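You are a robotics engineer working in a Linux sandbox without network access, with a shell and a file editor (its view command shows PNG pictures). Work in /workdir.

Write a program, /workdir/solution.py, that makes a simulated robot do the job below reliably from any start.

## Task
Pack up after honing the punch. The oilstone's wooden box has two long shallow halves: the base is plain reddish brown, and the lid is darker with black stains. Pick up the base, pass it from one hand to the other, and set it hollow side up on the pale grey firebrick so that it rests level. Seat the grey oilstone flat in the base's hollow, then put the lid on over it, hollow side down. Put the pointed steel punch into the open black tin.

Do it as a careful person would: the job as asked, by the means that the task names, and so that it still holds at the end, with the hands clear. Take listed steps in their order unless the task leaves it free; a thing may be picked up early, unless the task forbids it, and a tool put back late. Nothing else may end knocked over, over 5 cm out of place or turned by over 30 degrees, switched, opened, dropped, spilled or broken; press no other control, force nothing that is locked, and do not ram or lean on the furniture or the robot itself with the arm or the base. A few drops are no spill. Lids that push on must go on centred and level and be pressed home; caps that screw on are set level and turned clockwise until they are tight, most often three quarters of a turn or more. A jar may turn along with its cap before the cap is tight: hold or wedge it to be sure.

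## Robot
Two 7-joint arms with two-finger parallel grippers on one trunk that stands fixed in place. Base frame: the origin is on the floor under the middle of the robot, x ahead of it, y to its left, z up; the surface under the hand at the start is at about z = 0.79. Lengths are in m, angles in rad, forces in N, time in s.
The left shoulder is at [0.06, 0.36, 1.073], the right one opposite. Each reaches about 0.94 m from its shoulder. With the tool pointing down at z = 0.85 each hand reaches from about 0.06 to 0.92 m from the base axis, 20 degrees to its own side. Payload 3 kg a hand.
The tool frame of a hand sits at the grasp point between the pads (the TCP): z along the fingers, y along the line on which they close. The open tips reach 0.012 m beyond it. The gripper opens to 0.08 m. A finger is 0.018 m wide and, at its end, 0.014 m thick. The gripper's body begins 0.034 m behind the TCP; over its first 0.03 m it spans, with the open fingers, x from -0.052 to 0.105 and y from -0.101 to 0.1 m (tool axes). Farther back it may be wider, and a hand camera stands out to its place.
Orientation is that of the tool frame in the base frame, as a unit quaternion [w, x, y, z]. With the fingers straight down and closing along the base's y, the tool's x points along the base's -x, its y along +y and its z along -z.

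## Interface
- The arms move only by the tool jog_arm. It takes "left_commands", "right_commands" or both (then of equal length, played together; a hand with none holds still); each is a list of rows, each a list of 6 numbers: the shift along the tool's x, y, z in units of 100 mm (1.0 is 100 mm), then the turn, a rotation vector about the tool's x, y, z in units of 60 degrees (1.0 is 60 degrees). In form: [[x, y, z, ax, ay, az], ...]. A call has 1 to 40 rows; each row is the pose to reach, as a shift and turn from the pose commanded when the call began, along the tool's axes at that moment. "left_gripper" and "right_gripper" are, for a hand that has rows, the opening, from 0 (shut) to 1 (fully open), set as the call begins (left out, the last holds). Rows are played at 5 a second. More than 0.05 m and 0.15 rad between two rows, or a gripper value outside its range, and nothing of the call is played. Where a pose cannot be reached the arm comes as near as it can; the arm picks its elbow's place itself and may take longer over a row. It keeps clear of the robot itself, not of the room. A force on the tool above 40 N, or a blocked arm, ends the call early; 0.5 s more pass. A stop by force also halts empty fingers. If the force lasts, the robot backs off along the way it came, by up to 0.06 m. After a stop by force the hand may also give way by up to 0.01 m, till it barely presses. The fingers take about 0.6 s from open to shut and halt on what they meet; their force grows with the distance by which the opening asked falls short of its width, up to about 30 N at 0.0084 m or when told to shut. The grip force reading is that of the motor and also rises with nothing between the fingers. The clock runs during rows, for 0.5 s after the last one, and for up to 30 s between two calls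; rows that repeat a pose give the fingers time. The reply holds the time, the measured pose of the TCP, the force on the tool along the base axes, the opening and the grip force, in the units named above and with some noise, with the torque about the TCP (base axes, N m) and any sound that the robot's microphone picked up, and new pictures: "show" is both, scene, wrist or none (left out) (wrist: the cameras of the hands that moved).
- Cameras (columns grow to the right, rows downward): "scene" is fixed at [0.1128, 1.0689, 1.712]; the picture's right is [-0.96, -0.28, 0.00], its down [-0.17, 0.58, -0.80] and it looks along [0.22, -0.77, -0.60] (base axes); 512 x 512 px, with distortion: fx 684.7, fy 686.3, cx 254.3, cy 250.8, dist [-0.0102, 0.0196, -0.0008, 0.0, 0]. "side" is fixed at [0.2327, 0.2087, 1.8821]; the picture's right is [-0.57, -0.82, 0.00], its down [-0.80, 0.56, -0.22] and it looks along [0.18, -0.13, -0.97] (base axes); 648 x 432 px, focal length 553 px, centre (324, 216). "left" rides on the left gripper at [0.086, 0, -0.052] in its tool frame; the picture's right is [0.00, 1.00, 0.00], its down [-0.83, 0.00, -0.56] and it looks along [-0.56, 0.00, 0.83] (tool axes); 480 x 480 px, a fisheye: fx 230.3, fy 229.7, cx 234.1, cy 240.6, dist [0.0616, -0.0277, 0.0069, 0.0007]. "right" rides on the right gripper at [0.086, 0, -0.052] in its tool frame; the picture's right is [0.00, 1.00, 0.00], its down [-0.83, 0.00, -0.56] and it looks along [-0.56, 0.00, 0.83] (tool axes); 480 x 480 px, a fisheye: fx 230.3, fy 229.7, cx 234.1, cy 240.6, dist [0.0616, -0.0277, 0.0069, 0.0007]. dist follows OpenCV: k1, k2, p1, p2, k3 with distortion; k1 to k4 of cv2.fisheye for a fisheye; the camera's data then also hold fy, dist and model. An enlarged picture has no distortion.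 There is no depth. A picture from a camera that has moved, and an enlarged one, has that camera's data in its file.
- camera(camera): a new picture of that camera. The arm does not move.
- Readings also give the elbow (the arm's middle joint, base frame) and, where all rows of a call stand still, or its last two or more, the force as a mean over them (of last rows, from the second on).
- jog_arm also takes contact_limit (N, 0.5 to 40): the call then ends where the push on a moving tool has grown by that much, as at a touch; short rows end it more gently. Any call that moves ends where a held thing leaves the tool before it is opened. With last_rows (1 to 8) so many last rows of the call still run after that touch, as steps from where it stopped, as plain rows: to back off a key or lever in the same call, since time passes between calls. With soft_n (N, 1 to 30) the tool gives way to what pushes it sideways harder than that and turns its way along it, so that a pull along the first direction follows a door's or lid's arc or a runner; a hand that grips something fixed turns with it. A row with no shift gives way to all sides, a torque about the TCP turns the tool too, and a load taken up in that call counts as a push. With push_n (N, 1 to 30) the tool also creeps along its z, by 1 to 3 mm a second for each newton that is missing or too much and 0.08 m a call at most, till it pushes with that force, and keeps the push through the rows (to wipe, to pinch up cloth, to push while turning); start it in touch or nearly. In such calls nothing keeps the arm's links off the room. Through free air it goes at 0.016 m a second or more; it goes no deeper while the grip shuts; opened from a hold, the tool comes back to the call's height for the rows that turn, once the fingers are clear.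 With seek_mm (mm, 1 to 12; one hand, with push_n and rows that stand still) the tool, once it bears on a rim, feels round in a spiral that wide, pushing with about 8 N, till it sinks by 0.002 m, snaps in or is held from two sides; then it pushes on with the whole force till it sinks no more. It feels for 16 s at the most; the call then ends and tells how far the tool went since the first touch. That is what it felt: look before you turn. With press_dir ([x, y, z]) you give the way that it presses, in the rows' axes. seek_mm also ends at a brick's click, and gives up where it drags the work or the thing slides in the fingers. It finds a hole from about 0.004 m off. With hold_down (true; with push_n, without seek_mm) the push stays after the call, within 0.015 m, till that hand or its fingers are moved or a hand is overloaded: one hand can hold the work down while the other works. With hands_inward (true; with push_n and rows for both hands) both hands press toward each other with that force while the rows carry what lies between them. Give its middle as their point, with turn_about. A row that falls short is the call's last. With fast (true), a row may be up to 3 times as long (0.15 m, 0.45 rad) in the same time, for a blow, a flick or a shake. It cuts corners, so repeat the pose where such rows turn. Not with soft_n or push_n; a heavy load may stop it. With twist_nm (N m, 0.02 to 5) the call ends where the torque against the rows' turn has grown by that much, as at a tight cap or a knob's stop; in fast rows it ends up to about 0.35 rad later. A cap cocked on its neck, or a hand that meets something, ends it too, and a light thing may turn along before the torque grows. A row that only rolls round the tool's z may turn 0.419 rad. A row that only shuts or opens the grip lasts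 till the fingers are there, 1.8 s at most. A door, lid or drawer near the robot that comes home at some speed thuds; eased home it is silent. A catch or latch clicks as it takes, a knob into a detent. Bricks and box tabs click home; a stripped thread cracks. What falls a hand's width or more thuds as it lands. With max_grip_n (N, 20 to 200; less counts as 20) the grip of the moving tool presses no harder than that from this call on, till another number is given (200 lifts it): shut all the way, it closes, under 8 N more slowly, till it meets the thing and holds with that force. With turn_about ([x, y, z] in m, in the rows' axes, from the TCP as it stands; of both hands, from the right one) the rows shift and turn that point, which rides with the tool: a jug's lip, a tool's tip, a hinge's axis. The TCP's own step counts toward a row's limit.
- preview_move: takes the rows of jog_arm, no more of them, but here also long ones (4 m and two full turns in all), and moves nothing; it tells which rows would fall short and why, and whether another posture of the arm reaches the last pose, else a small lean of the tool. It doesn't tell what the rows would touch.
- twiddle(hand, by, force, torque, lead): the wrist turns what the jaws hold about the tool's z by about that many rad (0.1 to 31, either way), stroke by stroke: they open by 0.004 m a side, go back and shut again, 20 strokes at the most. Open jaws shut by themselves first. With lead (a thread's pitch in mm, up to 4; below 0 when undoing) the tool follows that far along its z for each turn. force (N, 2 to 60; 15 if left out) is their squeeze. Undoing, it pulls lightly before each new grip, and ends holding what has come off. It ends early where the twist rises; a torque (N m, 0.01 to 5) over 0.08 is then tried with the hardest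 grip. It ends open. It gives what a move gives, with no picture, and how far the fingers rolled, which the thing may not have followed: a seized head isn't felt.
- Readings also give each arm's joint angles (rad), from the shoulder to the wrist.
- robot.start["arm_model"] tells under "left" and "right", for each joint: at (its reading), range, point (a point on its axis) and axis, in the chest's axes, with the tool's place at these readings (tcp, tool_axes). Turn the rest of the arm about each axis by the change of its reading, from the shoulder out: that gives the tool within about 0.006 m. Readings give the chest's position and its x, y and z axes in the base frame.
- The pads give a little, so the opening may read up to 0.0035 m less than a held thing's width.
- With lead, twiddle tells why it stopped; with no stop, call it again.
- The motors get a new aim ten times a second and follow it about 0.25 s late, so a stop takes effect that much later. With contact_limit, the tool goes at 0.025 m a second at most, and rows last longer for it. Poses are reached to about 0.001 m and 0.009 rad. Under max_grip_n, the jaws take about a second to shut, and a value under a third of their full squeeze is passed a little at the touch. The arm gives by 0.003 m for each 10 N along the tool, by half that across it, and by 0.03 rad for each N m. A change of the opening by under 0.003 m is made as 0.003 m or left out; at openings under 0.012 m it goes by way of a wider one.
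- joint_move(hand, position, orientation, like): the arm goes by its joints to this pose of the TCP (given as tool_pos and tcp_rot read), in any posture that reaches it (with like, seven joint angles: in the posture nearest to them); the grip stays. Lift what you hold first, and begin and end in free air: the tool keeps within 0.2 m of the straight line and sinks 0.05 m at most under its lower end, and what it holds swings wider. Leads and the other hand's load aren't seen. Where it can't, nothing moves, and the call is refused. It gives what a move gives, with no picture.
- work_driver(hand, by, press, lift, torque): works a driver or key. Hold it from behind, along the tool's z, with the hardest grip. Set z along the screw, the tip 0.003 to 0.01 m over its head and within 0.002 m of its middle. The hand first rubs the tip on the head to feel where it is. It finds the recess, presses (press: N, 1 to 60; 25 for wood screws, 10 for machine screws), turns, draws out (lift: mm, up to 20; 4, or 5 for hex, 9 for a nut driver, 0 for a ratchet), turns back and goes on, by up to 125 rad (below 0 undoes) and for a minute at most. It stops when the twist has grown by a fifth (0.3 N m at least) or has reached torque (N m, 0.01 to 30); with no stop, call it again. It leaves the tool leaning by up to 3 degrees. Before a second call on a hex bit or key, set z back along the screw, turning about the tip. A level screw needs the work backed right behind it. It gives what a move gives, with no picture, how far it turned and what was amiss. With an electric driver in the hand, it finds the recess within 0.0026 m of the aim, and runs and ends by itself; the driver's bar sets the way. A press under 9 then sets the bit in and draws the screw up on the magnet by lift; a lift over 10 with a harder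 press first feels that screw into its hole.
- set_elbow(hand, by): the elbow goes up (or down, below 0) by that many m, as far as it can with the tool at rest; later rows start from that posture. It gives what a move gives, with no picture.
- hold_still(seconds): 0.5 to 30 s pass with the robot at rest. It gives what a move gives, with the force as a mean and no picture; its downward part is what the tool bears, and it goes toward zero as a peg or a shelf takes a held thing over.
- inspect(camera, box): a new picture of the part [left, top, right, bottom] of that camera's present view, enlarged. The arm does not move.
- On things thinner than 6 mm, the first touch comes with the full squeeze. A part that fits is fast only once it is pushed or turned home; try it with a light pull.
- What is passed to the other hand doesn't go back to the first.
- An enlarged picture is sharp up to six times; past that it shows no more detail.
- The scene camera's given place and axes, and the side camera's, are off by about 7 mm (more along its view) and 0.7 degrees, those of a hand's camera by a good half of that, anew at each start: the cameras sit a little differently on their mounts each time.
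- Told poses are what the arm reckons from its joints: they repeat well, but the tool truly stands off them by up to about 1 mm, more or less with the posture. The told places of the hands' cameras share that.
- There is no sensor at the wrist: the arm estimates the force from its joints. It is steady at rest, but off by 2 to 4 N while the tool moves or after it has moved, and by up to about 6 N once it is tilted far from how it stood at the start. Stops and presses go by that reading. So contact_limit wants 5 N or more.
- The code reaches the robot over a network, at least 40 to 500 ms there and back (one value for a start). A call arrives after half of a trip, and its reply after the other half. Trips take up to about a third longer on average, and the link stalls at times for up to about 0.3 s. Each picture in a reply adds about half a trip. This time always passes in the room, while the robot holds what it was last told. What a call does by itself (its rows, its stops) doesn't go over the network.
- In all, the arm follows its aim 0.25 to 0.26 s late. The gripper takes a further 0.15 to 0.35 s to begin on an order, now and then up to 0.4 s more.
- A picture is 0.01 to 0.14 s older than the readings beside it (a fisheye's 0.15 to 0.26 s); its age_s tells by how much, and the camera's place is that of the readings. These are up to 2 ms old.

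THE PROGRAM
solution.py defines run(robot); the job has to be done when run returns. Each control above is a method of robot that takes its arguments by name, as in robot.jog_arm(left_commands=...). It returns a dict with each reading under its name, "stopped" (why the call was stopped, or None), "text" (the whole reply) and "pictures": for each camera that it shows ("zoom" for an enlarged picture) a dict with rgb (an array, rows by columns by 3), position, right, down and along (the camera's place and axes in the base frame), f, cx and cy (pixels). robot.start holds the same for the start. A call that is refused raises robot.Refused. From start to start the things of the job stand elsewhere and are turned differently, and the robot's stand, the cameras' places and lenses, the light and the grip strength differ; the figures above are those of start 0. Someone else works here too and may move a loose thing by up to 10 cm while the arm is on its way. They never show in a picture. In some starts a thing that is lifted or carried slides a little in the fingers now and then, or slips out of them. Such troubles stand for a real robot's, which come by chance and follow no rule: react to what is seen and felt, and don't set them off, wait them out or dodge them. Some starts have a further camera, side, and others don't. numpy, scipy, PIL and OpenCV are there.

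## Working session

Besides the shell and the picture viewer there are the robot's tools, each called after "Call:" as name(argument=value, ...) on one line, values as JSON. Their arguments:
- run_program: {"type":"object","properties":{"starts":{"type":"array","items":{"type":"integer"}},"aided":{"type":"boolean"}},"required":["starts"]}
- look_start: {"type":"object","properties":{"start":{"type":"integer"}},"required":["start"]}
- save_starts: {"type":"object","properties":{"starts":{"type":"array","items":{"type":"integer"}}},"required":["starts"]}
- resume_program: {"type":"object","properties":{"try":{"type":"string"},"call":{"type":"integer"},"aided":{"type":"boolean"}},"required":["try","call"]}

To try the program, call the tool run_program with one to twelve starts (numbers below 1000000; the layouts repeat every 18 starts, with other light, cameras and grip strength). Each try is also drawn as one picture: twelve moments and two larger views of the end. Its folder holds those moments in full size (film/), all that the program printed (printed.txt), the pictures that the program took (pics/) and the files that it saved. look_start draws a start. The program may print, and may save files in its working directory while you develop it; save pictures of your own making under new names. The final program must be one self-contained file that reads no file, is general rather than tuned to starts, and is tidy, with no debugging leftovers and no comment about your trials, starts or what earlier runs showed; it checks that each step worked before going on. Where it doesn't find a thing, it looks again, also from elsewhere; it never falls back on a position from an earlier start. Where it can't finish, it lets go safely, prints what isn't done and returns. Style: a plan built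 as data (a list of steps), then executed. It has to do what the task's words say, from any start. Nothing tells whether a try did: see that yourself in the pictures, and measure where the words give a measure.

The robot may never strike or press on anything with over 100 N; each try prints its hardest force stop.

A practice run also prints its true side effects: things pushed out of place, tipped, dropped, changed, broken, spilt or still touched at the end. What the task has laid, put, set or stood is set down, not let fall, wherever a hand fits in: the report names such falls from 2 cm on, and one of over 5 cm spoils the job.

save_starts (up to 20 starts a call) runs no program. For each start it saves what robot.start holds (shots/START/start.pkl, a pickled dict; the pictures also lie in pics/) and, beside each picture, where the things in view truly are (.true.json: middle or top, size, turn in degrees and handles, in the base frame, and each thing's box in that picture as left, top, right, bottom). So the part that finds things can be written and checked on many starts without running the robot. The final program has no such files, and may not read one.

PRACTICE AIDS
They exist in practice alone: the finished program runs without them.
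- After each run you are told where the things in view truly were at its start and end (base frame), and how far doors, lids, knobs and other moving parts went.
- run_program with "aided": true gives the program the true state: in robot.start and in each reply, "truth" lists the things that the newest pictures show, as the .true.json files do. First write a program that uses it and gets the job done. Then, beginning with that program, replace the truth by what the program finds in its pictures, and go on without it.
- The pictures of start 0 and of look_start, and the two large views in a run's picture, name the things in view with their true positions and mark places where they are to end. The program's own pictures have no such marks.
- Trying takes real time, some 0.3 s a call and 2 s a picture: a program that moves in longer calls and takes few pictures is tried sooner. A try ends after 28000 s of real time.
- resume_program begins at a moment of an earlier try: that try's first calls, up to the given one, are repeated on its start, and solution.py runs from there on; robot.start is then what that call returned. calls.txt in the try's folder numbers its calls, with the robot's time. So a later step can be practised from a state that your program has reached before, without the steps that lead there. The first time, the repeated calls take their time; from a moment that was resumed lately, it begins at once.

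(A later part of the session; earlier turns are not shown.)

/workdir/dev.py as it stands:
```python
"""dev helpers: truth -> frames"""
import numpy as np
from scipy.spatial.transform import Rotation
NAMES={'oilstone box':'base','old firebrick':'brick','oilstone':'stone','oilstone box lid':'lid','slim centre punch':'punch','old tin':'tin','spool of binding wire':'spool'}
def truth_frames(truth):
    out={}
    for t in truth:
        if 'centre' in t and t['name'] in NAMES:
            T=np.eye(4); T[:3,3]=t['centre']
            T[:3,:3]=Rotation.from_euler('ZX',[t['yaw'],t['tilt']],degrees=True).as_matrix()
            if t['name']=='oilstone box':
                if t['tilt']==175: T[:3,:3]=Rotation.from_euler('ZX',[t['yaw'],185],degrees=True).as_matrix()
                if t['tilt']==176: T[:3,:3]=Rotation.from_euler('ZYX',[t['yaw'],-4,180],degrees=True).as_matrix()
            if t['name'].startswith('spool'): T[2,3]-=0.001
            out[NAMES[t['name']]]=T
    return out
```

```bash
cd /workdir; cat src/45_eyes.py; cat logs.py devdraw.py
```

```text
# ---------------------------------------------------------------- finding and following the things

UPRIGHT = ("table", "brick", "tin", "spool")
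REACHES = (0.008, 0.006, 0.004, 0.003, 0.002, 0.0015)
FINE = (0.8, 0.7, 0.5, 0.35, 0.25, 0.15, 0.1, 0.07)


def stirred(frames, changes, pivots):
    """The frames shifted by changes[:, :3] and turned about the pivots by changes[:, 3:], in the base's axes."""
    turns, result = Rotation.from_rotvec(changes[:, 3:]).as_matrix(), frames.copy()
    result[:, :3, 3] -= pivots
    result[:, :3] = turns @ result[:, :3]
    result[:, :3, 3] += pivots + changes[:, :3]
    return result


class Finder:
    """Searches for the frame in which a thing's colour best explains the views."""

    def __init__(self, rig, views, name):
        self.rig, self.views, self.name = rig, views, name
        self.others = {other: frame for other, frame in rig.places.items() if other != name}
        self.witnesses = [view.witness(name, self.others) for view in views]
        self.random = np.random.default_rng(0)

    def testimony(self, frames, count):
        parts = np.array_split(frames, len(frames) * count // 150000 + 1)
        return np.hstack([sum(testify(part, count) for testify in self.witnesses) for part in parts])

    def merit(self, frames, scale):
        """How well the frames fit; the larger the scale, the rougher and the more lenient."""
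        count = 40 if len(frames) > 2000 else int(100 / scale ** 0.8)
        if self.name == "table":
            border = sum(view.border(frames, self.others, 0.005 + 0.04 * scale) for view in self.views)
            return self.testimony(frames, 6 * count)[0] + 30000 * border
        votes, shown, _ = self.testimony(frames, count)
        return votes + (0.006 / HALF[self.name][1] * scale ** 2 - 0.25) * shown

    def evolve(self, frames, vary, scales):
        for scale in scales:
            best = frames[np.argsort(-self.merit(frames, scale), kind="stable")[:max(6, int(100 * scale ** 2))]]
            frames = np.concatenate([best, vary(np.resize(best, (int(150 + 500 * scale), 4, 4)), scale)])
        return frames[0]

    def verdict(self, frame):
        return self.testimony(frame[None], 3000)[:, 0]

    def convinces(self, frame):
        votes, shown, _ = self.verdict(frame)
        return votes > max(100, 0.3 * shown)

    def better(self, frame, rival, margin):
        """The rival if it explains the views better by the margin, else the frame."""
        ours, theirs = self.verdict(frame), self.verdict(rival)
        return rival if (theirs - ours) @ [1, -0.25, 0] > margin * ours[2] else frame

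    def jolts(self, count, shifts, turns):
        return self.random.normal(size=(count, 6)) * np.r_[shifts, turns] * self.random.uniform(0.2, 1.3, (count, 1))

    def slid(self, frames, scale):
        spin = 0.02 * scale / max(HALF[self.name][0], 0.08)
        return stirred(frames, self.jolts(len(frames), (0.015 * scale, 0.015 * scale, 0), (0, 0, spin)), frames[:, :3, 3])

    def tumbled(self, frames, scale):
        changes = self.jolts(len(frames), np.full(3, 0.01 * scale), np.array([0.4, 0.2, 0.15]) * scale)
        changes[:, 3:] = np.einsum("nij,nj->ni", frames[:, :3, :3], changes[:, 3:])
        frames = stirred(frames, changes, frames[:, :3, 3])
        height = lowest(self.name, frames) - TABLE_TOP
        borne = (height > 0.03) & (distance(self.rig.things((self.name, "spool")), frames[:, :3, 3]) < 0.04)
        frames[:, 2, 3] -= np.where(borne, 0, height)
        return frames

    def slipped(self, frames, scale):
        tool = self.rig.tool(self.rig.holder(self.name))
        changes = self.jolts(len(frames), (0.012 * scale, 0, 0.008 * scale), (0, 0.2 * scale, 0))
        return stirred(frames, (changes.reshape(-1, 3) @ tool[:3, :3].T).reshape(-1, 6), tool[:3, 3])

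    def spread_over(self, ground, half, top, step):
        """Frames that lay the thing all over a rectangle at a height."""
        yaws = {"table": range(-80, 81, 10), "tin": (0,), "spool": (0,)}.get(self.name, range(0, 180, 15))
        turns = [turn("z", yaw) @ turn("x", roll) for yaw in yaws
                 for roll in ((0, 90) if self.name in ("base", "lid", "stone") else (0,))]
        spots = to_world(ground, np.array(list(itertools.product(*(np.arange(-h, h, step) for h in half[:2]), [0]))))
        frames = np.tile(turns, (len(spots), 1, 1))
        frames[:, :2, 3] = np.repeat(spots[:, :2], len(turns), axis=0)
        frames[:, 2, 3] = top - lowest(self.name, frames)
        return frames

    def anywhere(self):
        """The thing's best frame on the table or on the brick, lying flat or leaning."""
        name, coarse = self.name, (1, *FINE)
        if name == "table":
            return self.evolve(self.spread_over(shift(0.6), (0.3, 0.4), TABLE_TOP - 0.004, 0.04), self.slid, coarse)
        frames = self.spread_over(self.others["table"], HALF["table"], TABLE_TOP, 0.022)
        if name in UPRIGHT:
            return self.evolve(frames, self.slid, coarse)
        if "brick" in self.others:
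            top = TABLE_TOP + 2 * HALF["brick"][2]
            frames = np.concatenate([frames] + [self.spread_over(self.others["brick"], HALF["brick"], top + rise, 0.018)
                                                for rise in (0, 0.02)])
        flat = self.end_for_end(self.evolve(frames, self.slid, coarse))
        leaning = self.evolve(flat @ np.array([turn("x", roll) for roll in range(0, 180, 30)]), self.tumbled,
                              (1, 1, 1, 0.8, 0.8, 0.6, 0.5, 0.4, 0.3, 0.25, 0.2, 0.15, 0.1, 0.1))
        if self.rig.is_propped(name, leaning):
            return self.better(flat, leaning, 0.1 if name == "punch" else 0.012)
        return self.better(flat, leaning, 0.04 if name in HALVES and "punch" not in self.others else 0.2)

    def end_for_end(self, frame):
        """The frame, or for the punch the one that has its point at the right end."""
        if self.name != "punch":
            return frame
        return self.better(frame, self.evolve(frame[None] @ turn("z", 180), self.slid, FINE[2:]), 0.01)

    def nearby(self, frame):
        """The thing's best frame after a slide in the fingers or along what bears it."""
        if self.rig.holder(self.name):
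            return self.evolve(frame[None], self.slipped, FINE)
        return self.evolve(np.concatenate([frame[None], self.slid(np.resize(frame, (1500, 4, 4)), 4)]), self.slid, (1, *FINE))


class Gauge:
    """A Kalman filter that fits the things' frames and the cameras' mounts to the edges in the views."""

    def __init__(self, rig):
        self.rig = rig
        self.slots = {name: slice(6 * k, 6 * k + 6) for k, name in enumerate((*HANDS, "table", *THINGS))}
        self.spread = np.diag(np.tile(np.repeat([0.0035, 0.006], 3), len(self.slots)) ** 2)

    def loosen(self, name, shifts, turns):
        self.spread[self.slots[name], self.slots[name]] += np.diag(np.repeat([shifts, turns], 3) ** 2)

    def guide(self, name):
        """A point on and the normal of the plane in which a thing has to lie, if one is known."""
        rig, frame = self.rig, self.rig.places[name]
        if rig.holder(name):
            tool = rig.tool(rig.holder(name))
            return tool[:3, 3], tool[:3, 1]
        flat, skin = laid_flat(name, frame), thing_skin(name) * ([1, 0, 0] if name == "punch" else 1)
        near = norm(to_world(flat, skin) - to_world(frame, skin)).max() < 0.006
        if name in UPRIGHT or near and (name == "punch" or not rig.is_propped(name, frame)):
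            return flat[:3, 3], UP
        return None

    def guide_rows(self, name, point, normal):
        frame = self.rig.places[name]
        inside = normal @ frame[:3, :3]
        lying = np.eye(3)[:1] if name == "punch" else np.delete(np.eye(3), np.abs(inside).argmax(), axis=0)
        slopes = np.vstack([np.r_[inside, 0, 0, 0] / 0.0004, np.hstack([0 * lying, np.cross(lying, inside) / 0.003])])
        return {name: slopes}, np.r_[(point - frame[:3, 3]) @ normal / 0.0004, -lying @ inside / 0.003]

    def edge_rows(self, view, name, reach, points, normals, rays, trust):
        seen_as = inverse(view.eye) @ self.rig.places[name]
        spots, outward = to_world(seen_as, points), normals @ seen_as[:3, :3].T
        pixel = norm(spots) / view.camera.focal[0]
        misses = np.einsum("ni,ni->n", rays * norm(spots)[:, None] - spots, outward)
        weights = np.sqrt(trust) / (1 + (misses / np.maximum(0.6 * pixel, reach / 2)) ** 2) / np.hypot(1.5 * pixel, 0.0015)
        camera = -weights[:, None] * np.hstack([outward, np.cross(spots, outward)])
        thing = weights[:, None] * np.hstack([normals, np.cross(points, normals)])
        return {name: thing, view.hand: camera, view: camera}, weights * misses

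    def fit(self, views, names, reaches):
        places, size = self.rig.places, len(self.spread)
        slots = self.slots | {view: slice(size + 6 * k, size + 6 * k + 6) for k, view in enumerate(views)}
        prior = np.diag(np.tile(np.repeat([0.0004, 0.001], 3), len(slots)) ** -2)
        prior[:size, :size] = inverse(self.spread)
        guides, gone = {name: self.guide(name) for name in names}, np.zeros(len(prior))
        for reach in reaches:
            edges = {(view, name): view.edges(name, places, reach) for view in views for name in names}
            for _ in range(2):
                rows = [self.guide_rows(name, *guide) for name, guide in guides.items() if guide]
                rows += [self.edge_rows(view, name, reach, *found) for (view, name), found in edges.items() if found]
                stiffness, pull = prior.copy(), -prior @ gone
                for slopes, misses in rows:
                    columns, slopes = np.r_[tuple(slots[key] for key in slopes)], np.hstack(list(slopes.values()))
                    stiffness[np.ix_(columns, columns)] += slopes.T @ slopes
                    pull[columns] += slopes.T @ misses
                step = np.linalg.solve(stiffness, pull)
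                gone += step
                for name in places:
                    places[name] = nudged(places[name], step[slots[name]])
                for hand, camera in {view.hand: view.camera for view in views}.items():
                    camera.mount = nudged(camera.mount, step[slots[hand]])
                for view in views:
                    view.sway = nudged(view.sway, step[slots[view]])
        self.spread = inverse(stiffness)[:size, :size]
        self.edges = edges


class Eyes:
    """Keeps the places of the things up to date from the pictures of the hands' cameras."""

    def __init__(self, rig):
        self.rig, self.gauge = rig, Gauge(rig)
        self.cameras = {hand: Camera(rig.robot.start["pictures"][hand]) for hand in HANDS}
        self.certainty = {}

    def view(self, hand):
        return View(self.rig, hand, self.cameras[hand], self.rig.robot.camera(camera=hand)["pictures"][hand])

    def balance(self, views):
        """Learn what colour each camera gives the table."""
        for hand, camera in self.cameras.items():
            samples = []
            for view in (view for view in views if view.hand == hand):
                if "table" in self.rig.places:
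                    shown = view.expected(self.rig.places)[1] == list(self.rig.places).index("table")
                else:
                    shown = np.isfinite(view.depth_of([rod(0.22, TABLE_TOP - 0.01, TABLE_TOP).at(shift(0.58))]))
                samples.append(view.colours[shown & np.isinf(view.limb_depth)])
            camera.table_colour = np.median(np.vstack(samples), axis=0)
        for view in views:
            view.likenesses.clear()

    def find(self, views, name):
        """Search the views for a thing, wherever it may be."""
        finder = Finder(self.rig, views, name)
        frame = finder.anywhere()
        self.rig.places.pop(name, None)
        if finder.convinces(frame):
            self.rig.places[name] = frame @ turn("x", 180) if name == "stone" and tilt(frame) > 90 else frame
            self.gauge.loosen(name, 0.004, 0.1)

    def follow(self, views, name, closely):
        """Move a known thing to where the views show it; returns whether they speak against it."""
        rig, finder = self.rig, Finder(self.rig, views, name)
        frame = rig.places[name]
        votes, shown, cover = finder.verdict(frame)
        if shown < max(100, 0.25 * cover) or votes > (0.93 if closely else 0.4) * shown and name != "punch":
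            return False
        found = finder.better(frame, finder.nearby(frame), 0.02 if closely else 0.25)
        if closely and not rig.holder(name):
            found = finder.end_for_end(found)
        if found is not frame and (rig.holder(name) or finder.convinces(found)):
            rig.places[name] = found
            self.gauge.loosen(name, 0.004, 0.05)
            return False
        return votes < 0 and not rig.holder(name)

    def tell_sides(self, views, name):
        """Turn a box half over if the views show its hollow on the other side."""
        uneven, cover = np.array([view.hollowness(name, self.rig.places) for view in views]).T
        self.certainty[name] += (np.minimum(uneven, 0.08) - 0.04) @ cover
        if self.certainty[name] < 0:
            self.certainty[name] *= -1
            self.rig.places[name] = self.rig.places[name] @ turn("x", 180)
            self.gauge.loosen(name, 0.004, 0.05)

    def study(self, views, names):
        """Check all known things against the views; find and measure the named ones."""
        rig, places = self.rig, self.rig.places
        for name in sorted(set(places) - {"table"}, key=lambda name: (not rig.holder(name), name not in names, name)):
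            if self.follow(views, name, name in names) and name in names:
                del places[name]
        missing = [name for name in names if name not in places]
        for name in missing + [name for name in ("table", *SEATS) if name in names and len(missing) > 3]:
            self.find(views, name)
            self.certainty[name] = 0.0
        names = [name for name in names if name in places]
        for name in names:
            self.gauge.loosen(name, *((0.003, 0.05) if rig.holder(name) else (0.001, 0.01)))
        self.gauge.fit(views, names, REACHES if "table" in names else REACHES[-3:])
        for name in set(names) & set(HALVES):
            self.tell_sides(views, name)
        for hand, hold in rig.holds.items():
            hold.frame = inverse(rig.tool(hand)) @ places[hold.name]

    def look(self, hands, names):
        self.study([self.view(hand) for hand in hands], names)
        for name in names:
            if name not in self.rig.places:
                raise Trouble(f"the {name} is not where it was")


import pickle,cv2,numpy as np
def load(d):
    L=pickle.load(open(f'/workdir/runs/{d}/log.pkl','rb'))
    for n,kw,r in L:
        for p in r.get('pictures',{}).values():
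            if isinstance(p['rgb'],bytes): p['rgb']=cv2.imdecode(np.frombuffer(p['rgb'],np.uint8),1)
    return L

import glob
def source(*nums):
    return '\n'.join(open(glob.glob(f'/workdir/src/{n}_*.py')[0]).read() for n in nums)
def shots(d):
    """-> start, [(call index, reading, hand, picture, truth)]"""
    L=pickle.load(open(f'/workdir/runs/{d}/log.pkl','rb'))
    out=[]
    if len(L[0])==2:
        start=L[0][0]
        for i,(r,P) in enumerate(L[1:]):
            for h,p in P.items():
                if h in('left','right'): out.append((i+1,r,h,p,start.get('truth')))
        return start,out
    L=load(d); start=rd=L[0][2]
    for i,(n,kw,r) in enumerate(L):
        if 'left_tool_pos' in r: rd=r
        if i:
            for h,p in r.get('pictures',{}).items():
                if h in('left','right'): out.append((i,rd,h,p,r.get('truth')))
    return start,out
SURVEYS=['004_start7','004_start13']+[f'005_start{k}' for k in range(18,27)]
FULL=['006_start0']+[f'007_start{k}' for k in (1,2,4,8,9,13)]

import json,functools
from dev import truth_frames,NAMES
@functools.cache
def _layout(k):
    T={}
    for f in glob.glob(f'/workdir/shots/{k}/**/*.true.json',recursive=True):
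        j=json.load(open(f)); T.update(truth_frames(j if isinstance(j,list) else j['things']))
    if len(T)<7:
        for d in FULL:
            if d.endswith(f'start{k}'):
                for x in shots(d)[1][:6]: T={**truth_frames(x[4]),**T}
    if 'spool' in T:
        a=np.arctan2(T['spool'][1,0],T['spool'][0,0])+np.pi/2; t=np.eye(4); t[:2,:2]=[[np.cos(a),-np.sin(a)],[np.sin(a),np.cos(a)]]
        t[:3,3]=T['spool'][:3,3]+t[:3,:3]@[0.129,-0.280,0]; t[2,3]=0.788; T['table']=t
    return T
def layout(d):
    return {n:f.copy() for n,f in _layout(int(d.split('start')[1])%18).items()}
def overlay(view,places,edges=None,scale=1.5,gain=1.5):
    im=cv2.resize(np.clip((view.image[:,:,::-1]-12)*gain,0,255).astype('u1'),None,fx=scale,fy=scale,interpolation=cv2.INTER_CUBIC)
    P=lambda p: tuple(int(round(q*16)) for q in (p+.5)*scale-.5)
    for n,f in places.items():
        S=inverse(view.eye)@f; pts=to_world(S,outline(n,inverse(S)[:3,3])[0]); cl=view.unhidden(n,places)
        for p in view.camera.pixels(pts[norm(pts)*.98<cl[view.camera.cells(pts)]]): cv2.circle(im,P(p),14,(0,255,0),-1,cv2.LINE_AA,4)
    for (v,n),e in (edges or {}).items():
        if v is view and e:
            for p,t in zip(view.camera.pixels(e[2]),e[3]):
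                if t>.05: cv2.circle(im,P(p),8,(0,0,255),-1,cv2.LINE_AA,4)
    return im
```

```bash
cd /workdir; cut -c1-260 runs/008_start0/notes.txt
```

```text
 11 see lrlrlr 24.8s brick NEW e[-0.6 -0.4  0.1]; base NEW e[-0.5  0.4  0.2] t175:175; lid NEW e[-0.8 -0.7 -0.4] t0:0; stone NEW e[ 0.1 -0.6  0. ] t0:0; spool NEW e[ 2.5 -4.1 -1. ]; tin NEW e[ 0.8 -0.   0. ]; punch NEW e[-1.6 -0.   0.2] y2
 11 PICK base 1s left [-0.208  0.     0.978  0.09   0.    -0.008] [ 0.3  0.3 -0.   2.4 -0.   0.6 -2.8]
 14 see l 0.3s base d1.1/0.1 e[-1.5  0.6 -0.4] t175:175
 17 see l 0.2s base d0.4/0.0 e[-1.5  0.5  0. ] t175:175
 18 feel False [ 0.2 -0.4  0.6] [1.1, -1.6, -0.2]
 19 see l 0.2s base d0.4/0.1 e[-1.7  0.5  0.4] t175:175
 23 see lr 0.5s base* d0.2/0.2 e[-1.6 -1.   0.7] t175:175
 23 MEET 2s [-0.43 -0.75  0.5   0.87 -0.22  0.43  0.5  -0.08  0.95] [-0.     0.    -1.     0.     0.     0.007]
 26 see lr 0.3s base* d1.4/0.4 e[0.7 0.2 0.3] t64:65
 29 see lr 0.9s base* d0.5/0.3 e[0.9 0.4 0.4] t64:65; punch!! d115.9/12.9 e[-98.  -64.7   0.2] y15
 32 see lr 0.6s base* d0.3/0.0 e[0.9 0.1 0.5] t64:65
 33 feel False [0.2 0.5 0.2] [0.6, 0.5, 1.0]
 38 see lr 0.5s base* d0.2/0.2 e[ 0.9 -0.4 -0.1] t64:65
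 42 see lr 0.6s base* d0.2/0.2 e[0.1 0.4 0.9] t1:1; punch!! d116.7/12.2 e[-2.   1.6  0.2] y2
 47 see lr 0.7s base* d0.1/0.5 e[0.  1.  0.9] t0:1
 49 feel True [0.2 0.6 5.9] [1.0, -0.1, 1.7]
 50 see r 0.2s base* d0.3/0.1 e[-0.3  0.9  1.2] t0:0
 54 see lr 0.7s base d2.1/1.2 e[-0.   0.5  0.3] t1:0
 54 PICK stone 2s right [ 0.     0.    -1.     0.     0.     0.012] [ 0.7  0.6  0.   2.  -0.   0.6 -0.6]
 56 see r 0.1s stone d1.0/0.0 e[-0.3  0.4  0.1] t0:0
 60 see r 0.2s stone d0.2/0.1 e[-0.1  0.5  0.2] t0:0
 61 feel False [ 0.  -0.   0.6] [-0.1, 0.7, 0.5]
 62 see r 0.2s stone d0.2/0.1 e[-0.3  0.4  0.2] t0:0
 66 see lr 0.5s stone* d0.4/0.1 e[-0.   0.7  0.7] t0:0
 69 see lr 0.6s base d0.3/0.3 e[0.3 0.2 0.1] t1:0; stone* d0.3/0.2 e[ 0.5  0.  -0.4] t0:0
 72 see lr 0.5s base d0.5/0.1 e[0.6 0.1 0.5] t1:0; stone* d0.1/0.2 e[ 0.6  0.2 -0.6] t0:0
 75 feel True [ 0.4 -0.4  5.7] [0.6, -0.7, -2.4]
 76 see r 0.3s base d0.8/0.4 e[-0.3  0.1  1.2] t1:0; stone* d0.5/0.6 e[0.  0.7 0.6] t0:0
 80 see lr 0.7s base d0.5/0.2 e[-0.2 -0.   1.7] t1:0; stone d0.1/0.4 e[-0.1 -0.3  0.7] t0:0
 80 PICK lid 1s right [-0.208  0.    -0.978  0.     0.     0.009] [0.4 0.3 0.  2.5 0.1 0.6 0.2]
 82 see r 0.2s lid d1.2/0.1 e[ 0.2  0.  -0.3] t0:0
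 84 see r 0.2s lid d0.4/0.0 e[ 0.4  0.5 -0.3] t0:0
 85 feel False [ 0.  -0.3 -0.4] [-0.3, -0.2, 1.4]
 86 see r 0.2s lid d0.4/180.0 e[ 0.5  0.1 -0.2] t180:0
 87 PICK lid 3s right [-0.208  0.     0.978  0.03  -0.    -0.009] [0.4 0.3 0.  2.4 0.1 0.6 0.2]
 89 see r 0.1s lid d0.3/0.0 e[ 0.3 -0.1 -0.3] t180:0
 93 see r 0.1s lid d0.3/180.0 e[ 0.4  0.2 -0.2] t0:0
 94 PICK lid 1s right [-0.208  0.    -0.978  0.     0.     0.009] [0.4 0.3 0.  2.5 0.1 0.6 0.2]
 96 see r 0.1s lid d0.3/0.0 e[ 0.7  0.3 -0.3] t0:0
 98 see r 0.1s lid d0.2/0.0 e[ 0.5  0.2 -0.3] t0:0
 99 feel False [ 0.  -0.   0.4] [-0.6, -1.3, 0.9]
100 see r 0.1s lid d0.1/180.0 e[ 0.4  0.2 -0.2] t180:0
101 PICK lid 3s right [-0.208  0.     0.978  0.03  -0.    -0.009] [0.4 0.3 0.  2.4 0.1 0.6 0.2]
103 see r 0.1s lid d0.1/0.0 e[ 0.5  0.2 -0.3] t180:0
107 see r 0.1s lid d0.1/0.0 e[ 0.6  0.2 -0.2] t180:0
108 feel False [-0.6 -0.3  1.1] [-0.8, -0.7, 0.4]
109 see r 0.2s lid d0.1/0.0 e[ 0.6  0.1 -0.2] t180:0
113 see lr 0.4s lid* d1.4/0.3 e[-0.7 -0.6 -0.3] t180:0
113 MEET 1s [ 1.    0.    0.    0.    1.    0.    0.58 -0.08  0.95] [ 0.     0.    -1.    -0.015  0.     0.007]
116 see lr 0.5s lid* d0.3/0.5 e[-0.4 -0.2  0.5] t90:90
119 see lr 0.4s lid* d0.7/0.2 e[-0.5 -0.3  0.4] t90:90
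122 see lr 0.3s lid* d0.8/0.5 e[-1.2 -0.2  0.5] t90:90
123 feel False [-0.2  0.6  0.3] [1.8, 0.8, -1.9]
128 see lr 0.3s lid* d0.9/0.6 e[-0.8 -0.1  1.5] t90:90
132 see lr 0.4s lid* d1.5/0.5 e[-0.3 -0.1  0.2] t0:180
137 see lr 0.3s lid* d1.7/0.3 e[ 0.3  1.1 -0.2] t0:180
140 feel True [-0.   0.1 11.8] [-2.7, -0.9, 2.2]
141 see l 0.2s lid* d0.7/180.0 e[ 1.1  1.1 -0.3] t180:180
144 see lr 0.3s lid* d2.3/0.3 e[ 0.4 -0.5 -0.3] t180:180
144 ## Trouble with 'put the lid on over the oilstone': the lid's seat has moved.
146 feel True [0.1 0.1 5.1] [1.0, -0.6, 0.6]
148 ## Trouble with 'put the lid on over the oilstone': the left hand cannot bring the lid to its seat.
149 ## Trouble with 'pick up the lid': no hand can take the lid as it lies.
149 ## Trouble with 'pick up the lid': no hand can take the lid as it lies.
149 ## Trouble with 'pick up the lid': no hand can take the lid as it lies.
149 ## Trouble with 'pick up the lid': no hand can take the lid as it lies.
149 ## Trouble with 'pick up the lid': no hand can take the lid as it lies.
149 ## Trouble with 'pick up the lid': no hand can take the lid as it lies.
149 ## Not done: pick up the lid; put the lid on over the oilstone; pick up the punch; put the punch into the tin.
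```

```bash
cd /workdir; for s in 4 9; do echo == $s; cut -c1-230 runs/008_start$s/notes.txt | uniq | awk -v s=$s 's==4 || NR<3 || /punch|##|STOP|HEARD/'; done
```

```text
== 4
 11 see lrlrlr 24.0s brick NEW e[-0.2 -1.1  0.2]; base NEW e[  1.1  -0.4 -10. ] t180:162; lid NEW e[-0.3 -1.8 -0.2] t0:0; stone NEW e[ 0.6 -1.6  0.1] t0:0; spool NEW e[-0.  -0.7 -0.9]; tin NEW e[ 0.2 -0.3  0. ]; punch LOST
 11 PICK base 1s left [-0.208  0.     0.978  0.075  0.    -0.008] [ 0.4  0.3  0.   2.5  0.2  0.6 -2.8]
 14 see l 0.2s base d2.8/1.5 e[-0.7 -2.5 -9.9] t180:162
 16 see l 0.2s base d7.2/1.1 e[ -7.9  -1.7 -10. ] t180:162
 17 PICK base 1s left [-0.208  0.     0.978  0.09   0.    -0.008] [ 0.4  0.3  0.   2.4  0.2  0.6 -2.8]
 19 see l 0.2s base d0.1/0.1 e[ -7.9  -1.6 -10. ] t180:162
 23 see l 0.2s base d0.2/0.1 e[-7.8 -1.7 -9.9] t180:162
 24 feel True [ 2.  -0.3 14.1] [0.7, -0.7, 4.4]
 25 PICK base 1s left [-0.208  0.     0.978  0.09   0.    -0.008] [ 0.4  0.3  0.   2.4  0.2  0.6 -2.8]
 27 see l 0.2s base d6.9/0.3 e[ -6.4  -6.7 -10. ] t180:162
 31 see l 0.2s base d0.1/0.1 e[ -6.5  -6.7 -10. ] t180:162
 32 feel False [0.3 0.  0.7] [-0.5, 0.0, 0.5]
 33 see l 0.2s base d9.0/4.0 e[-15.4  -7.6 -10. ] t180:162
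 34 PICK base 1s left [ 0.407  0.     0.914 -0.045 -0.    -0.009] [ 0.4  0.1  0.2  2.8 -1.8  0.3 -0.6]
 36 see l 0.2s base d17.1/4.2 e[  0.1  -0.6 -10. ] t180:162
 37 ## Trouble with 'pick up the base': the fingers do not get round the base.
 38 PICK base 1s left [-0.208  0.     0.978  0.075  0.    -0.008] [ 0.4  0.3  0.   2.5  0.2  0.6 -2.8]
 40 see l 0.2s base d7.8/0.2 e[ -5.2  -6.1 -10. ] t180:162
 44 see l 0.2s base d0.3/0.0 e[ -5.2  -6.4 -10. ] t180:162
 45 feel False [0.9 0.7 0.6] [-0.4, -1.5, 0.6]
 46 see l 0.2s base d7.3/6.9 e[ -1.7 -12.8 -10. ] t180:162
 47 PICK base 1s left [ 0.407  0.     0.914 -0.045 -0.    -0.009] [ 0.5  0.1  0.1  2.8 -1.7  0.3 -0.7]
 49 see l 0.2s base d12.2/7.2 e[ 1.9 -1.2 -9.8] t180:162
 50 PICK base 1s left [-0.208  0.     0.978  0.075  0.    -0.008] [ 0.4  0.3  0.   2.5  0.2  0.6 -2.8]
 52 see l 0.3s base d8.8/1.6 e[-6.3 -4.2 -9.9] t180:162
 53 PICK base 1s left [ 0.407  0.     0.914 -0.045 -0.    -0.009] [ 0.4  0.1  0.2  2.8 -1.9  0.3 -0.6]
 55 see l 0.1s base d1.5/0.5 e[ -6.6  -2.7 -10. ] t180:162
 58 see l 0.1s base d0.8/0.3 e[-7.4 -2.8 -9.9] t180:162
 59 feel False [-0.   0.1 -0.4] [-1.9, 0.1, -0.8]
 60 see l 0.1s base d0.1/0.1 e[-7.4 -2.7 -9.9] t180:162
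 64 see lr 0.2s base* d0.8/0.5 e[ -7.7  -1.2 -10.4] t179:162
 64 MEET 2s [-0.77 -0.64  0.    0.64 -0.77  0.    0.58 -0.16  0.95] [-0.     0.    -1.     0.015 -0.     0.007]
 68 see lr 0.2s base* d0.3/0.2 e[15.7 -1.2  0.8] t90:109
 71 see lr 0.3s base* d16.7/2.5 e[-1.  -0.6  1. ] t90:109
 75 see lr 0.4s base* d1.1/0.8 e[ 0.  -0.4  1. ] t90:109
 76 feel False [ 0.7 -0.2  0.1] [0.2, 1.7, 0.9]
 78 ##   [call 78 stopped: stopped in row 1 (right hand): the held thing left the tool; the commanded pose is now the measured one]
 78 STOP stopped in row 1 (right hand): the held thing left the tool; the commanded pose is now the measured one
 78 ## Trouble with 'pass the base to the other hand': the base slipped out of the fingers.
 88 see lrlr 1.7s base NEW e[ 0.5 -3.  -0.1] t180:180
 88 ## Trouble with 'pick up the base': no hand can take the base as it lies.
 90 ## Trouble with 'pick up the base': no hand can take the base as it lies.
 90 ## Not done: pick up the base; set the base hollow side up on the firebrick; pick up the oilstone; seat the oilstone in the base; pick up the lid; put the lid on over the oilstone; pick up the punch; put the punch into the tin
== 9
 11 see lrlrlr 24.3s brick NEW e[-1.   0.5  0.2]; base NEW e[-0.6  0.5  1.4] t176:176; lid NEW e[-0.7  0.1 -0.3] t0:0; stone NEW e[0.1 0.  0. ] t0:0; spool NEW e[ 2.  -2.4 -1. ]; tin NEW e[0.3 0.4 0.1]; punch NEW e[-3.7  2.4  0.2]
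 11 PICK base 1s left [-0.407  0.     0.914  0.103 -0.    -0.009] [ 0.2  0.4 -0.   2.1  0.2  0.9  0.2]
 58 see r 0.4s stone d0.2/0.0 e[-0.3 -0.5  0. ] t0:0; punch!! d247.9/10.7 e[ 158.8 -185.     0.2] y168
103 ## Trouble with 'pick up the punch': no hand can take the punch as it lies.
104 ## Trouble with 'pick up the punch': no hand can take the punch as it lies.
104 ## Not done: pick up the punch; put the punch into the tin.
```

```bash
cd /workdir; cut -c1-200 runs/008_start13/notes.txt | uniq | sed 's/ see / /; s/ [0-9]*\.[0-9]s / /'
```

```text
 12 lrlrlr brick NEW e[-1.1 -0.1  0.3]; base NEW e[-1.5 -0.6  0.1] t90:90; lid NEW e[-0.9  0.3 -0.4] t0:0; stone NEW e[0.  0.2 0.1] t0:0; spool NEW e[ 2.   2.6 -1. ]; tin NEW e[-0.7  1.6  0.
 12 PICK base 1s left [ 0.    -1.     0.    -0.09   0.028 -0.   ] [ 0.9  0.2  0.   2.5 -0.   0.5  1.7]
 15 l base d0.3/0.2 e[-1.6 -0.4  0. ] t90:90
 18 l base d0.1/0.0 e[-1.6 -0.4  0. ] t90:90
 19 feel False [ 0.3 -0.3  0.5] [1.7, -0.2, 1.0]
 20 l base d0.0/0.0 e[-1.6 -0.3  0. ] t90:90
 24 lr base* d1.6/0.3 e[-0.1  0.9 -0. ] t90:90
 24 MEET 2s [ 0.94 -0.34  0.   -0.09 -0.24  0.97  0.66 -0.08  0.95] [-0.     0.    -1.     0.015 -0.     0.007]
 27 lr base* d12.6/6.4 e[1.1 0.1 0. ] t15:15
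 30 lr base* d2.0/0.3 e[-0.5 -0.1 -0.1] t15:15
 34 lr base* d0.4/0.1 e[-0.3 -0.5 -0. ] t15:15
 35 feel False [ 0.3 -0.4  0.3] [3.2, -0.8, -0.1]
 40 lr base* d11.7/26.6 e[ 1.2 -4.1 10.6] t29:15
 44 lr base* d1.5/1.1 e[ 0.8 -7.7 10.6] t1:17
 49 lr base* d13.6/11.0 e[  1.6 -22.   17.5] t11:3
 52 ## Trouble with 'set the base hollow side up on the firebrick': the right arm does not reach its pose.
 56 lr base* d0.1/0.2 e[  1.  -18.9  18.5] t0:0
 60 lr base* d7.4/2.9 e[  1.3 -14.4  12.6] t3:0
 64 feel True [ 0.7 -0.2 17.8] [2.6, -0.4, 0.2]
 65 r base* d0.3/0.7 e[  1.7 -14.5  12.8] t1:0
 68 lr base* d0.2/0.4 e[  1.6 -14.5  13. ] t0:0
 73 lr base* d11.3/3.3 e[ 0.4 -6.1 19.2] t3:0
 74 ##   [call 74 stopped: stopped in row 3 (right hand): the force on the tool passed its limit at 40 N (the readings are from after the stop); the commanded pose is now the measured one]
 74 STOP stopped in row 3 (right hand): the force on the tool passed its limit at 40 N (the readings are from after the stop); the commanded pose is now the measured one
 74 ## Trouble with 'set the base hollow side up on the firebrick': the right arm was stopped: stopped in row 3 (right hand): the force on the tool passed its limit at 40 N (the readings are from afte
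 77 lr base* d0.1/0.1 e[ 1.  -6.7 19. ] t0:2
 82 lr base* d0.1/0.1 e[ 0.3 -6.7 19.4] t0:0
 85 ##   [call 85 stopped: stopped in row 3 (right hand): the force on the tool passed its limit at 45 N (the readings are from after the stop); the commanded pose is now the measured one]
 85 STOP stopped in row 3 (right hand): the force on the tool passed its limit at 45 N (the readings are from after the stop); the commanded pose is now the measured one
 85 ## Trouble with 'set the base hollow side up on the firebrick': the right arm was stopped: stopped in row 3 (right hand): the force on the tool passed its limit at 45 N (the readings are from afte
 88 lr base* d14.5/6.0 e[  1.3 -21.4  15.7] t6:0
 92 lr base* d0.4/1.6 e[  0.7 -19.   16.3] t2:2
 96 feel True [ 0.3 -0.1 20.5] [4.5, 0.6, 0.0]
 97 r base* d0.1/1.7 e[  1.2 -19.2  15.7] t1:0
100 lr base* d0.5/0.0 e[  1.2 -19.8  17.7] t2:3
104 lr base* d8.0/7.1 e[  0.8 -15.9  24.2] t7:1
107 ##   [call 107 stopped: stopped in row 3 (right hand): the force on the tool passed its limit at 46 N (the readings are from after the stop); the commanded pose is now the measured one]
107 STOP stopped in row 3 (right hand): the force on the tool passed its limit at 46 N (the readings are from after the stop); the commanded pose is now the measured one
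107 ## Trouble with 'set the base hollow side up on the firebrick': the right arm was stopped: stopped in row 3 (right hand): the force on the tool passed its limit at 46 N (the readings are from afte
110 lr base* d14.2/6.6 e[  1.  -11.1   6.6] t7:0
113 lr base* d0.8/0.3 e[  0.5 -11.5   5.8] t0:6
115 feel True [ 0.6 -0.3 13.1] [2.7, -1.8, 0.9]
116 r base* d0.4/1.1 e[  0.6 -12.4   7.8] t1:0
119 lr base* d0.5/0.3 e[  1.1 -11.6   7.5] t1:0
122 lr base* d0.3/0.6 e[  1.1 -10.5   8.3] t1:1
124 feel True [-0.  -0.3 13.1] [3.1, 1.1, 1.2]
125 r base* d20.3/6.2 e[  2.4 -30.6   0.9] t6:0
128 lr base* d9.9/5.5 e[  1.6 -25.2  -7. ] t12:0
132 lr base* d0.5/0.7 e[  1.4 -22.6 -12. ] t1:12
135 feel False [-0.  -0.7  0.3] [2.2, 0.7, 2.0]
136 r base* d0.3/0.1 e[  2.1 -22.9  -9.7] t0:3
139 lr base* d13.9/0.6 e[  2.7 -36.   -4.7] t1:3
142 lr base* d2.5/0.5 e[  3.3 -38.2  -3.6] t1:2
145 feel True [-0.2  0.2  2.9] [3.1, -1.4, 1.6]
146 r base* d0.3/0.3 e[  2.5 -38.   -2.5] t0:1
150 lr base d38.8/0.6 e[-1.1 -0.4  0.4] t0:0
150 ## Trouble with 'set the base hollow side up on the firebrick': it does not look done.
151 PICK base 0s right [-0.407  0.    -0.914 -0.09   0.     0.009] [0.7 0.4 0.  2.2 0.8 0.4 1.5]
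153 r base d1.9/0.4 e[-0.4 -1.7 -0.8] t1:0
156 r base d0.6/0.3 e[-0.5 -1.3 -0.5] t1:0
157 feel False [ 0.3  0.1 -0.4] [2.4, -0.9, 0.3]
158 r base d0.4/0.1 e[-0.1 -1.2 -0.3] t1:0
160 ##   [call 160 stopped: stopped in row 6 (right hand): the held thing left the tool; the commanded pose is now the measured one]
160 STOP stopped in row 6 (right hand): the held thing left the tool; the commanded pose is now the measured one
160 ## Trouble with 'pick up the base': the base slipped out of the fingers.
168 lrlr base NEW e[-1.4 -0.7 -1. ] t2:0
168 PICK base 0s right [ 0.208  0.    -0.978  0.09   0.     0.008] [ 0.7  0.4  0.   2.1  0.3  0.5 -1.2]
171 r base d0.7/0.5 e[-1.  -0.4 -0.7] t1:0
175 r base d0.4/0.3 e[-0.8 -0.2 -0.3] t1:0
176 feel False [0.3 0.5 0.2] [2.6, -1.6, 1.5]
177 r base d0.2/0.3 e[-0.8 -0.  -0.2] t1:0
181 lr base* d0.3/0.2 e[ 0.2  0.1 -0.6] t1:0
184 lr base* d0.1/0.0 e[-0.4 -0.2 -0.6] t0:1
188 lr base* d0.2/0.1 e[-0.3 -0.1 -0.1] t0:1
192 feel True [0.5 0.2 5.3] [3.4, -0.8, -0.3]
193 r base* d0.7/0.1 e[-0.1  0.8 -0. ] t1:0
197 lr base d1.2/0.6 e[-0.4 -0.3 -0.4] t0:0
197 PICK stone 1s right [ 0.208  0.    -0.978  0.     0.     0.014] [ 0.5  1.1  0.   1.1  0.1  0.8 -0.4]
199 r stone d0.1/0.0 e[-0.1 -0.1  0.1] t0:0
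203 r stone d0.2/0.0 e[0.1 0.  0. ] t0:0
204 feel False [ 0.3 -0.3 -0.1] [2.0, 0.1, -0.5]
205 r stone d0.1/0.0 e[ 0.  -0.1  0.1] t0:0
209 lr stone* d0.4/0.0 e[-0.1 -0.5  0. ] t0:0
212 lr base d0.1/0.2 e[-0.3 -0.3 -0.5] t0:0; stone* d0.3/0.1 e[ 0.3 -0.8  0.3] t0:1
217 lr base d0.4/0.1 e[-0.1 -0.1 -0.2] t0:0; stone* d0.5/0.3 e[ 0.1 -0.8  0.4] t0:1
221 feel True [0.2 0.8 6.9] [2.9, -1.8, -1.4]
222 r base d0.4/0.2 e[ 0.1 -0.1  0.2] t0:0; stone* d0.4/0.3 e[ 0.3 -0.3  0.4] t0:0
226 lr base d0.4/0.1 e[-0.  -0.2  0.5] t0:0; stone d0.3/0.2 e[ 0.1 -0.6  0.3] t0:0
226 PICK lid 0s right [ 0.     0.    -1.     0.     0.     0.007] [ 0.3  1.1  0.   1.  -0.   1.  -2.8]
228 r lid d100.7/0.2 e[99.8 -0.3 -0.3] t0:0
229 PICK lid 0s right [-0.407  0.    -0.914  0.03   0.     0.009] [ 0.3  1.2  0.   1.  -0.2  0.6 -2.7]
231 r lid d101.3/0.2 e[-1.5  0.5 -0.3] t0:0
232 PICK lid 1s right [ 0.     0.    -1.     0.     0.     0.007] [ 0.3  1.1  0.   1.  -0.   1.  -2.8]
234 r lid d103.7/0.3 e[102.1  -0.5  -0.3] t0:0
235 PICK lid 0s right [-0.559  0.    -0.829  0.015  0.     0.01 ] [ 0.3  1.2 -0.   1.  -0.4  0.4 -2.5]
237 r lid d103.8/0.0 e[-1.7  0.7 -0.3] t0:0
238 ## Trouble with 'pick up the lid': the fingers do not get round the lid.
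239 PICK lid 0s right [ 0.     0.    -1.     0.     0.     0.007] [ 0.3  1.1  0.   1.  -0.   1.  -2.8]
241 r lid d106.8/0.0 e[105.2  -0.4  -0.3] t0:0
242 PICK lid 0s right [-0.559  0.    -0.829  0.015  0.     0.01 ] [ 0.3  1.2 -0.   0.9 -0.4  0.4 -2.6]
244 r lid d116.3/0.4 e[-11.1   1.4  -0.3] t0:0
245 PICK lid 0s right [-0.     0.    -1.     0.     0.     0.007] [ 0.3  1.1  0.   1.1 -0.   1.   0.3]
247 r lid d10.8/0.5 e[-0.4  0.2 -0.2] t0:0
248 PICK lid 0s right [ 0.     0.    -1.     0.     0.     0.007] [ 0.3  1.1  0.   1.  -0.   1.  -2.8]
250 r lid d101.4/0.1 e[101.   -0.5  -0.3] t0:0
251 ## Trouble with 'pick up the lid': the fingers do not get round the lid.
252 PICK lid 0s right [-0.407  0.    -0.914  0.03   0.     0.009] [ 0.3  1.2  0.   1.  -0.2  0.6 -2.7]
254 r lid d102.8/0.2 e[-1.8  0.4 -0.3] t0:0
255 PICK lid 1s right [ 0.     0.    -1.     0.     0.     0.007] [ 0.3  1.1  0.   1.  -0.   1.  -2.8]
257 r lid d96.9/0.2 e[95.  -0.7 -0.3] t0:0
258 PICK lid 1s right [-0.407  0.    -0.914  0.015  0.     0.009] [ 0.3  1.3  0.   0.8 -0.2  0.6 -2.7]
260 r lid d99.1/0.3 e[-4.   0.6 -0.3] t0:0
261 PICK lid 0s right [ 0.     0.    -1.     0.     0.     0.007] [ 0.3  1.1  0.   1.  -0.   1.  -2.8]
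263 r lid d94.4/0.3 e[90.4 -0.5 -0.3] t0:0
264 ## Trouble with 'pick up the lid': the fingers do not get round the lid.
265 PICK lid 0s right [-0.407  0.    -0.914  0.015  0.     0.009] [ 0.3  1.2  0.   0.9 -0.2  0.6 -2.7]
267 r lid d92.0/0.2 e[-1.6  0.6 -0.3] t0:0
268 PICK lid 1s right [ 0.     0.    -1.     0.     0.     0.007] [ 0.3  1.1  0.   1.  -0.   1.  -2.8]
270 r lid d92.9/0.1 e[91.3 -0.3 -0.3] t0:0
271 PICK lid 1s right [-0.407  0.    -0.914  0.015  0.     0.009] [ 0.3  1.2  0.   0.9 -0.2  0.6 -2.7]
273 r lid d92.9/0.2 e[-1.6  0.4 -0.3] t0:0
274 PICK lid 1s right [ 0.     0.    -1.     0.     0.     0.007] [ 0.3  1.1  0.   1.  -0.   1.  -2.8]
276 r lid d104.4/0.4 e[102.8  -0.6  -0.3] t0:0
277 ## Trouble with 'pick up the lid': the fingers do not get round the lid.
278 PICK lid 1s right [-0.559  0.    -0.829  0.015  0.     0.01 ] [ 0.3  1.2 -0.   1.  -0.4  0.4 -2.5]
280 r lid d104.0/0.1 e[-1.2  0.7 -0.3] t0:0
281 PICK lid 1s right [ 0.     0.    -1.     0.     0.     0.007] [ 0.3  1.1  0.   1.  -0.   1.  -2.8]
283 r lid d110.0/0.0 e[108.9  -0.5  -0.3] t0:0
284 PICK lid 0s right [-0.559  0.    -0.829  0.015  0.     0.01 ] [ 0.3  1.3 -0.   0.9 -0.4  0.4 -2.6]
286 r lid d115.5/0.1 e[-6.6  0.8 -0.3] t0:0
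287 PICK lid 1s right [-0.     0.    -1.     0.     0.     0.007] [ 0.3  1.1  0.   1.  -0.   1.   0.3]
289 r lid d6.1/0.1 e[-0.6  0.  -0.2] t0:0
293 r lid d0.3/0.0 e[-0.3  0.1 -0.1] t0:0
294 feel False [ 0.3 -0.4 -0.5] [1.9, -0.6, 0.6]
295 r lid d0.2/0.1 e[-0.3  0.3 -0.2] t0:0
299 lr lid* d0.4/0.1 e[-0.3 -0.2  0.6] t0:0
302 lr lid* d0.2/0.1 e[ 0.2 -0.3  0. ] t0:0
305 lr lid* d0.0/0.1 e[-0.1 -0.8 -0.1] t0:0
309 feel True [0.2 0.7 3.2] [3.0, -0.8, -0.4]
310 r lid* d0.1/0.0 e[ 0.3 -0.  -0.7] t0:0
314 lr lid d1.2/0.5 e[ 0.1 -0.3 -0.5] t0:0
314 PICK punch 3s left [ 0.423  0.    -0.906 -0.022 -0.     0.007] [ 0.3  1.2 -0.   0.9 -0.3  1.4 -0.7]
317 l punch d4.0/0.4 e[0.2 0.6 0.2] y-1
320 l punch d0.2/0.1 e[-0.   0.7  0.2] y-1
321 feel False [ 0.1  0.  -0.8] [1.8, -1.1, -1.8]
322 l punch d0.8/178.8 e[-0.8  0.6  0.2] y178
323 PICK punch 4s left [-0.423 -0.    -0.906  0.022  0.     0.007] [ 0.3  1.1 -0.   1.  -0.3  1.4 -0.7]
325 l punch d3.2/2.4 e[ 1.6 -1.5  0.2] y-180
329 l punch d0.2/0.1 e[ 1.8 -1.4  0.2] y-180
330 feel False [ 0.  -1.  -0.2] [2.0, 0.0, -3.0]
331 l punch d0.4/0.1 e[ 2.  -1.1  0.2] y-179
335 lr punch* d12.8/13.6 e[ 5.2 -9.9  9.4] y-179
337 feel True [ 0.   0.1 12.3] [1.7, -0.6, 1.2]
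339 ## Trouble with 'put the punch into the tin': the left hand cannot bring the punch into the tin.
340 PICK punch 8s left [-0.423  0.002 -0.906  0.022 -0.     0.007] [ 0.5  1.1 -0.   0.9 -0.   1.6 -0.1]
342 l punch d6.0/0.3 e[ 2.9 -0.7  8.1] y-179
346 l punch d2.7/1.2 e[1.4 0.4 6.2] y-179
347 feel False [-0.1 -0.2  0.1] [-0.3, -0.4, -0.4]
348 l punch d1.1/0.6 e[ 2.  -0.2  7. ] y-179
352 lr punch* d4.1/3.2 e[ 4.9 -2.   4.8] y-180
356 lr tin d11.7/3.9 e[10.5 -1.4  0. ]; punch* d66.9/53.9 e[-39.6  14.8  56.6] y0
359 feel False [ 0.7  0.1 -0.3] [-4.9, -2.4, -1.9]
361 ## Trouble with 'put the punch into the tin': the left hand cannot bring the punch into the tin.
362 ## Trouble with 'pick up the punch': no hand can take the punch as it lies.
362 ## Not done: pick up the punch; put the punch into the tin.
```

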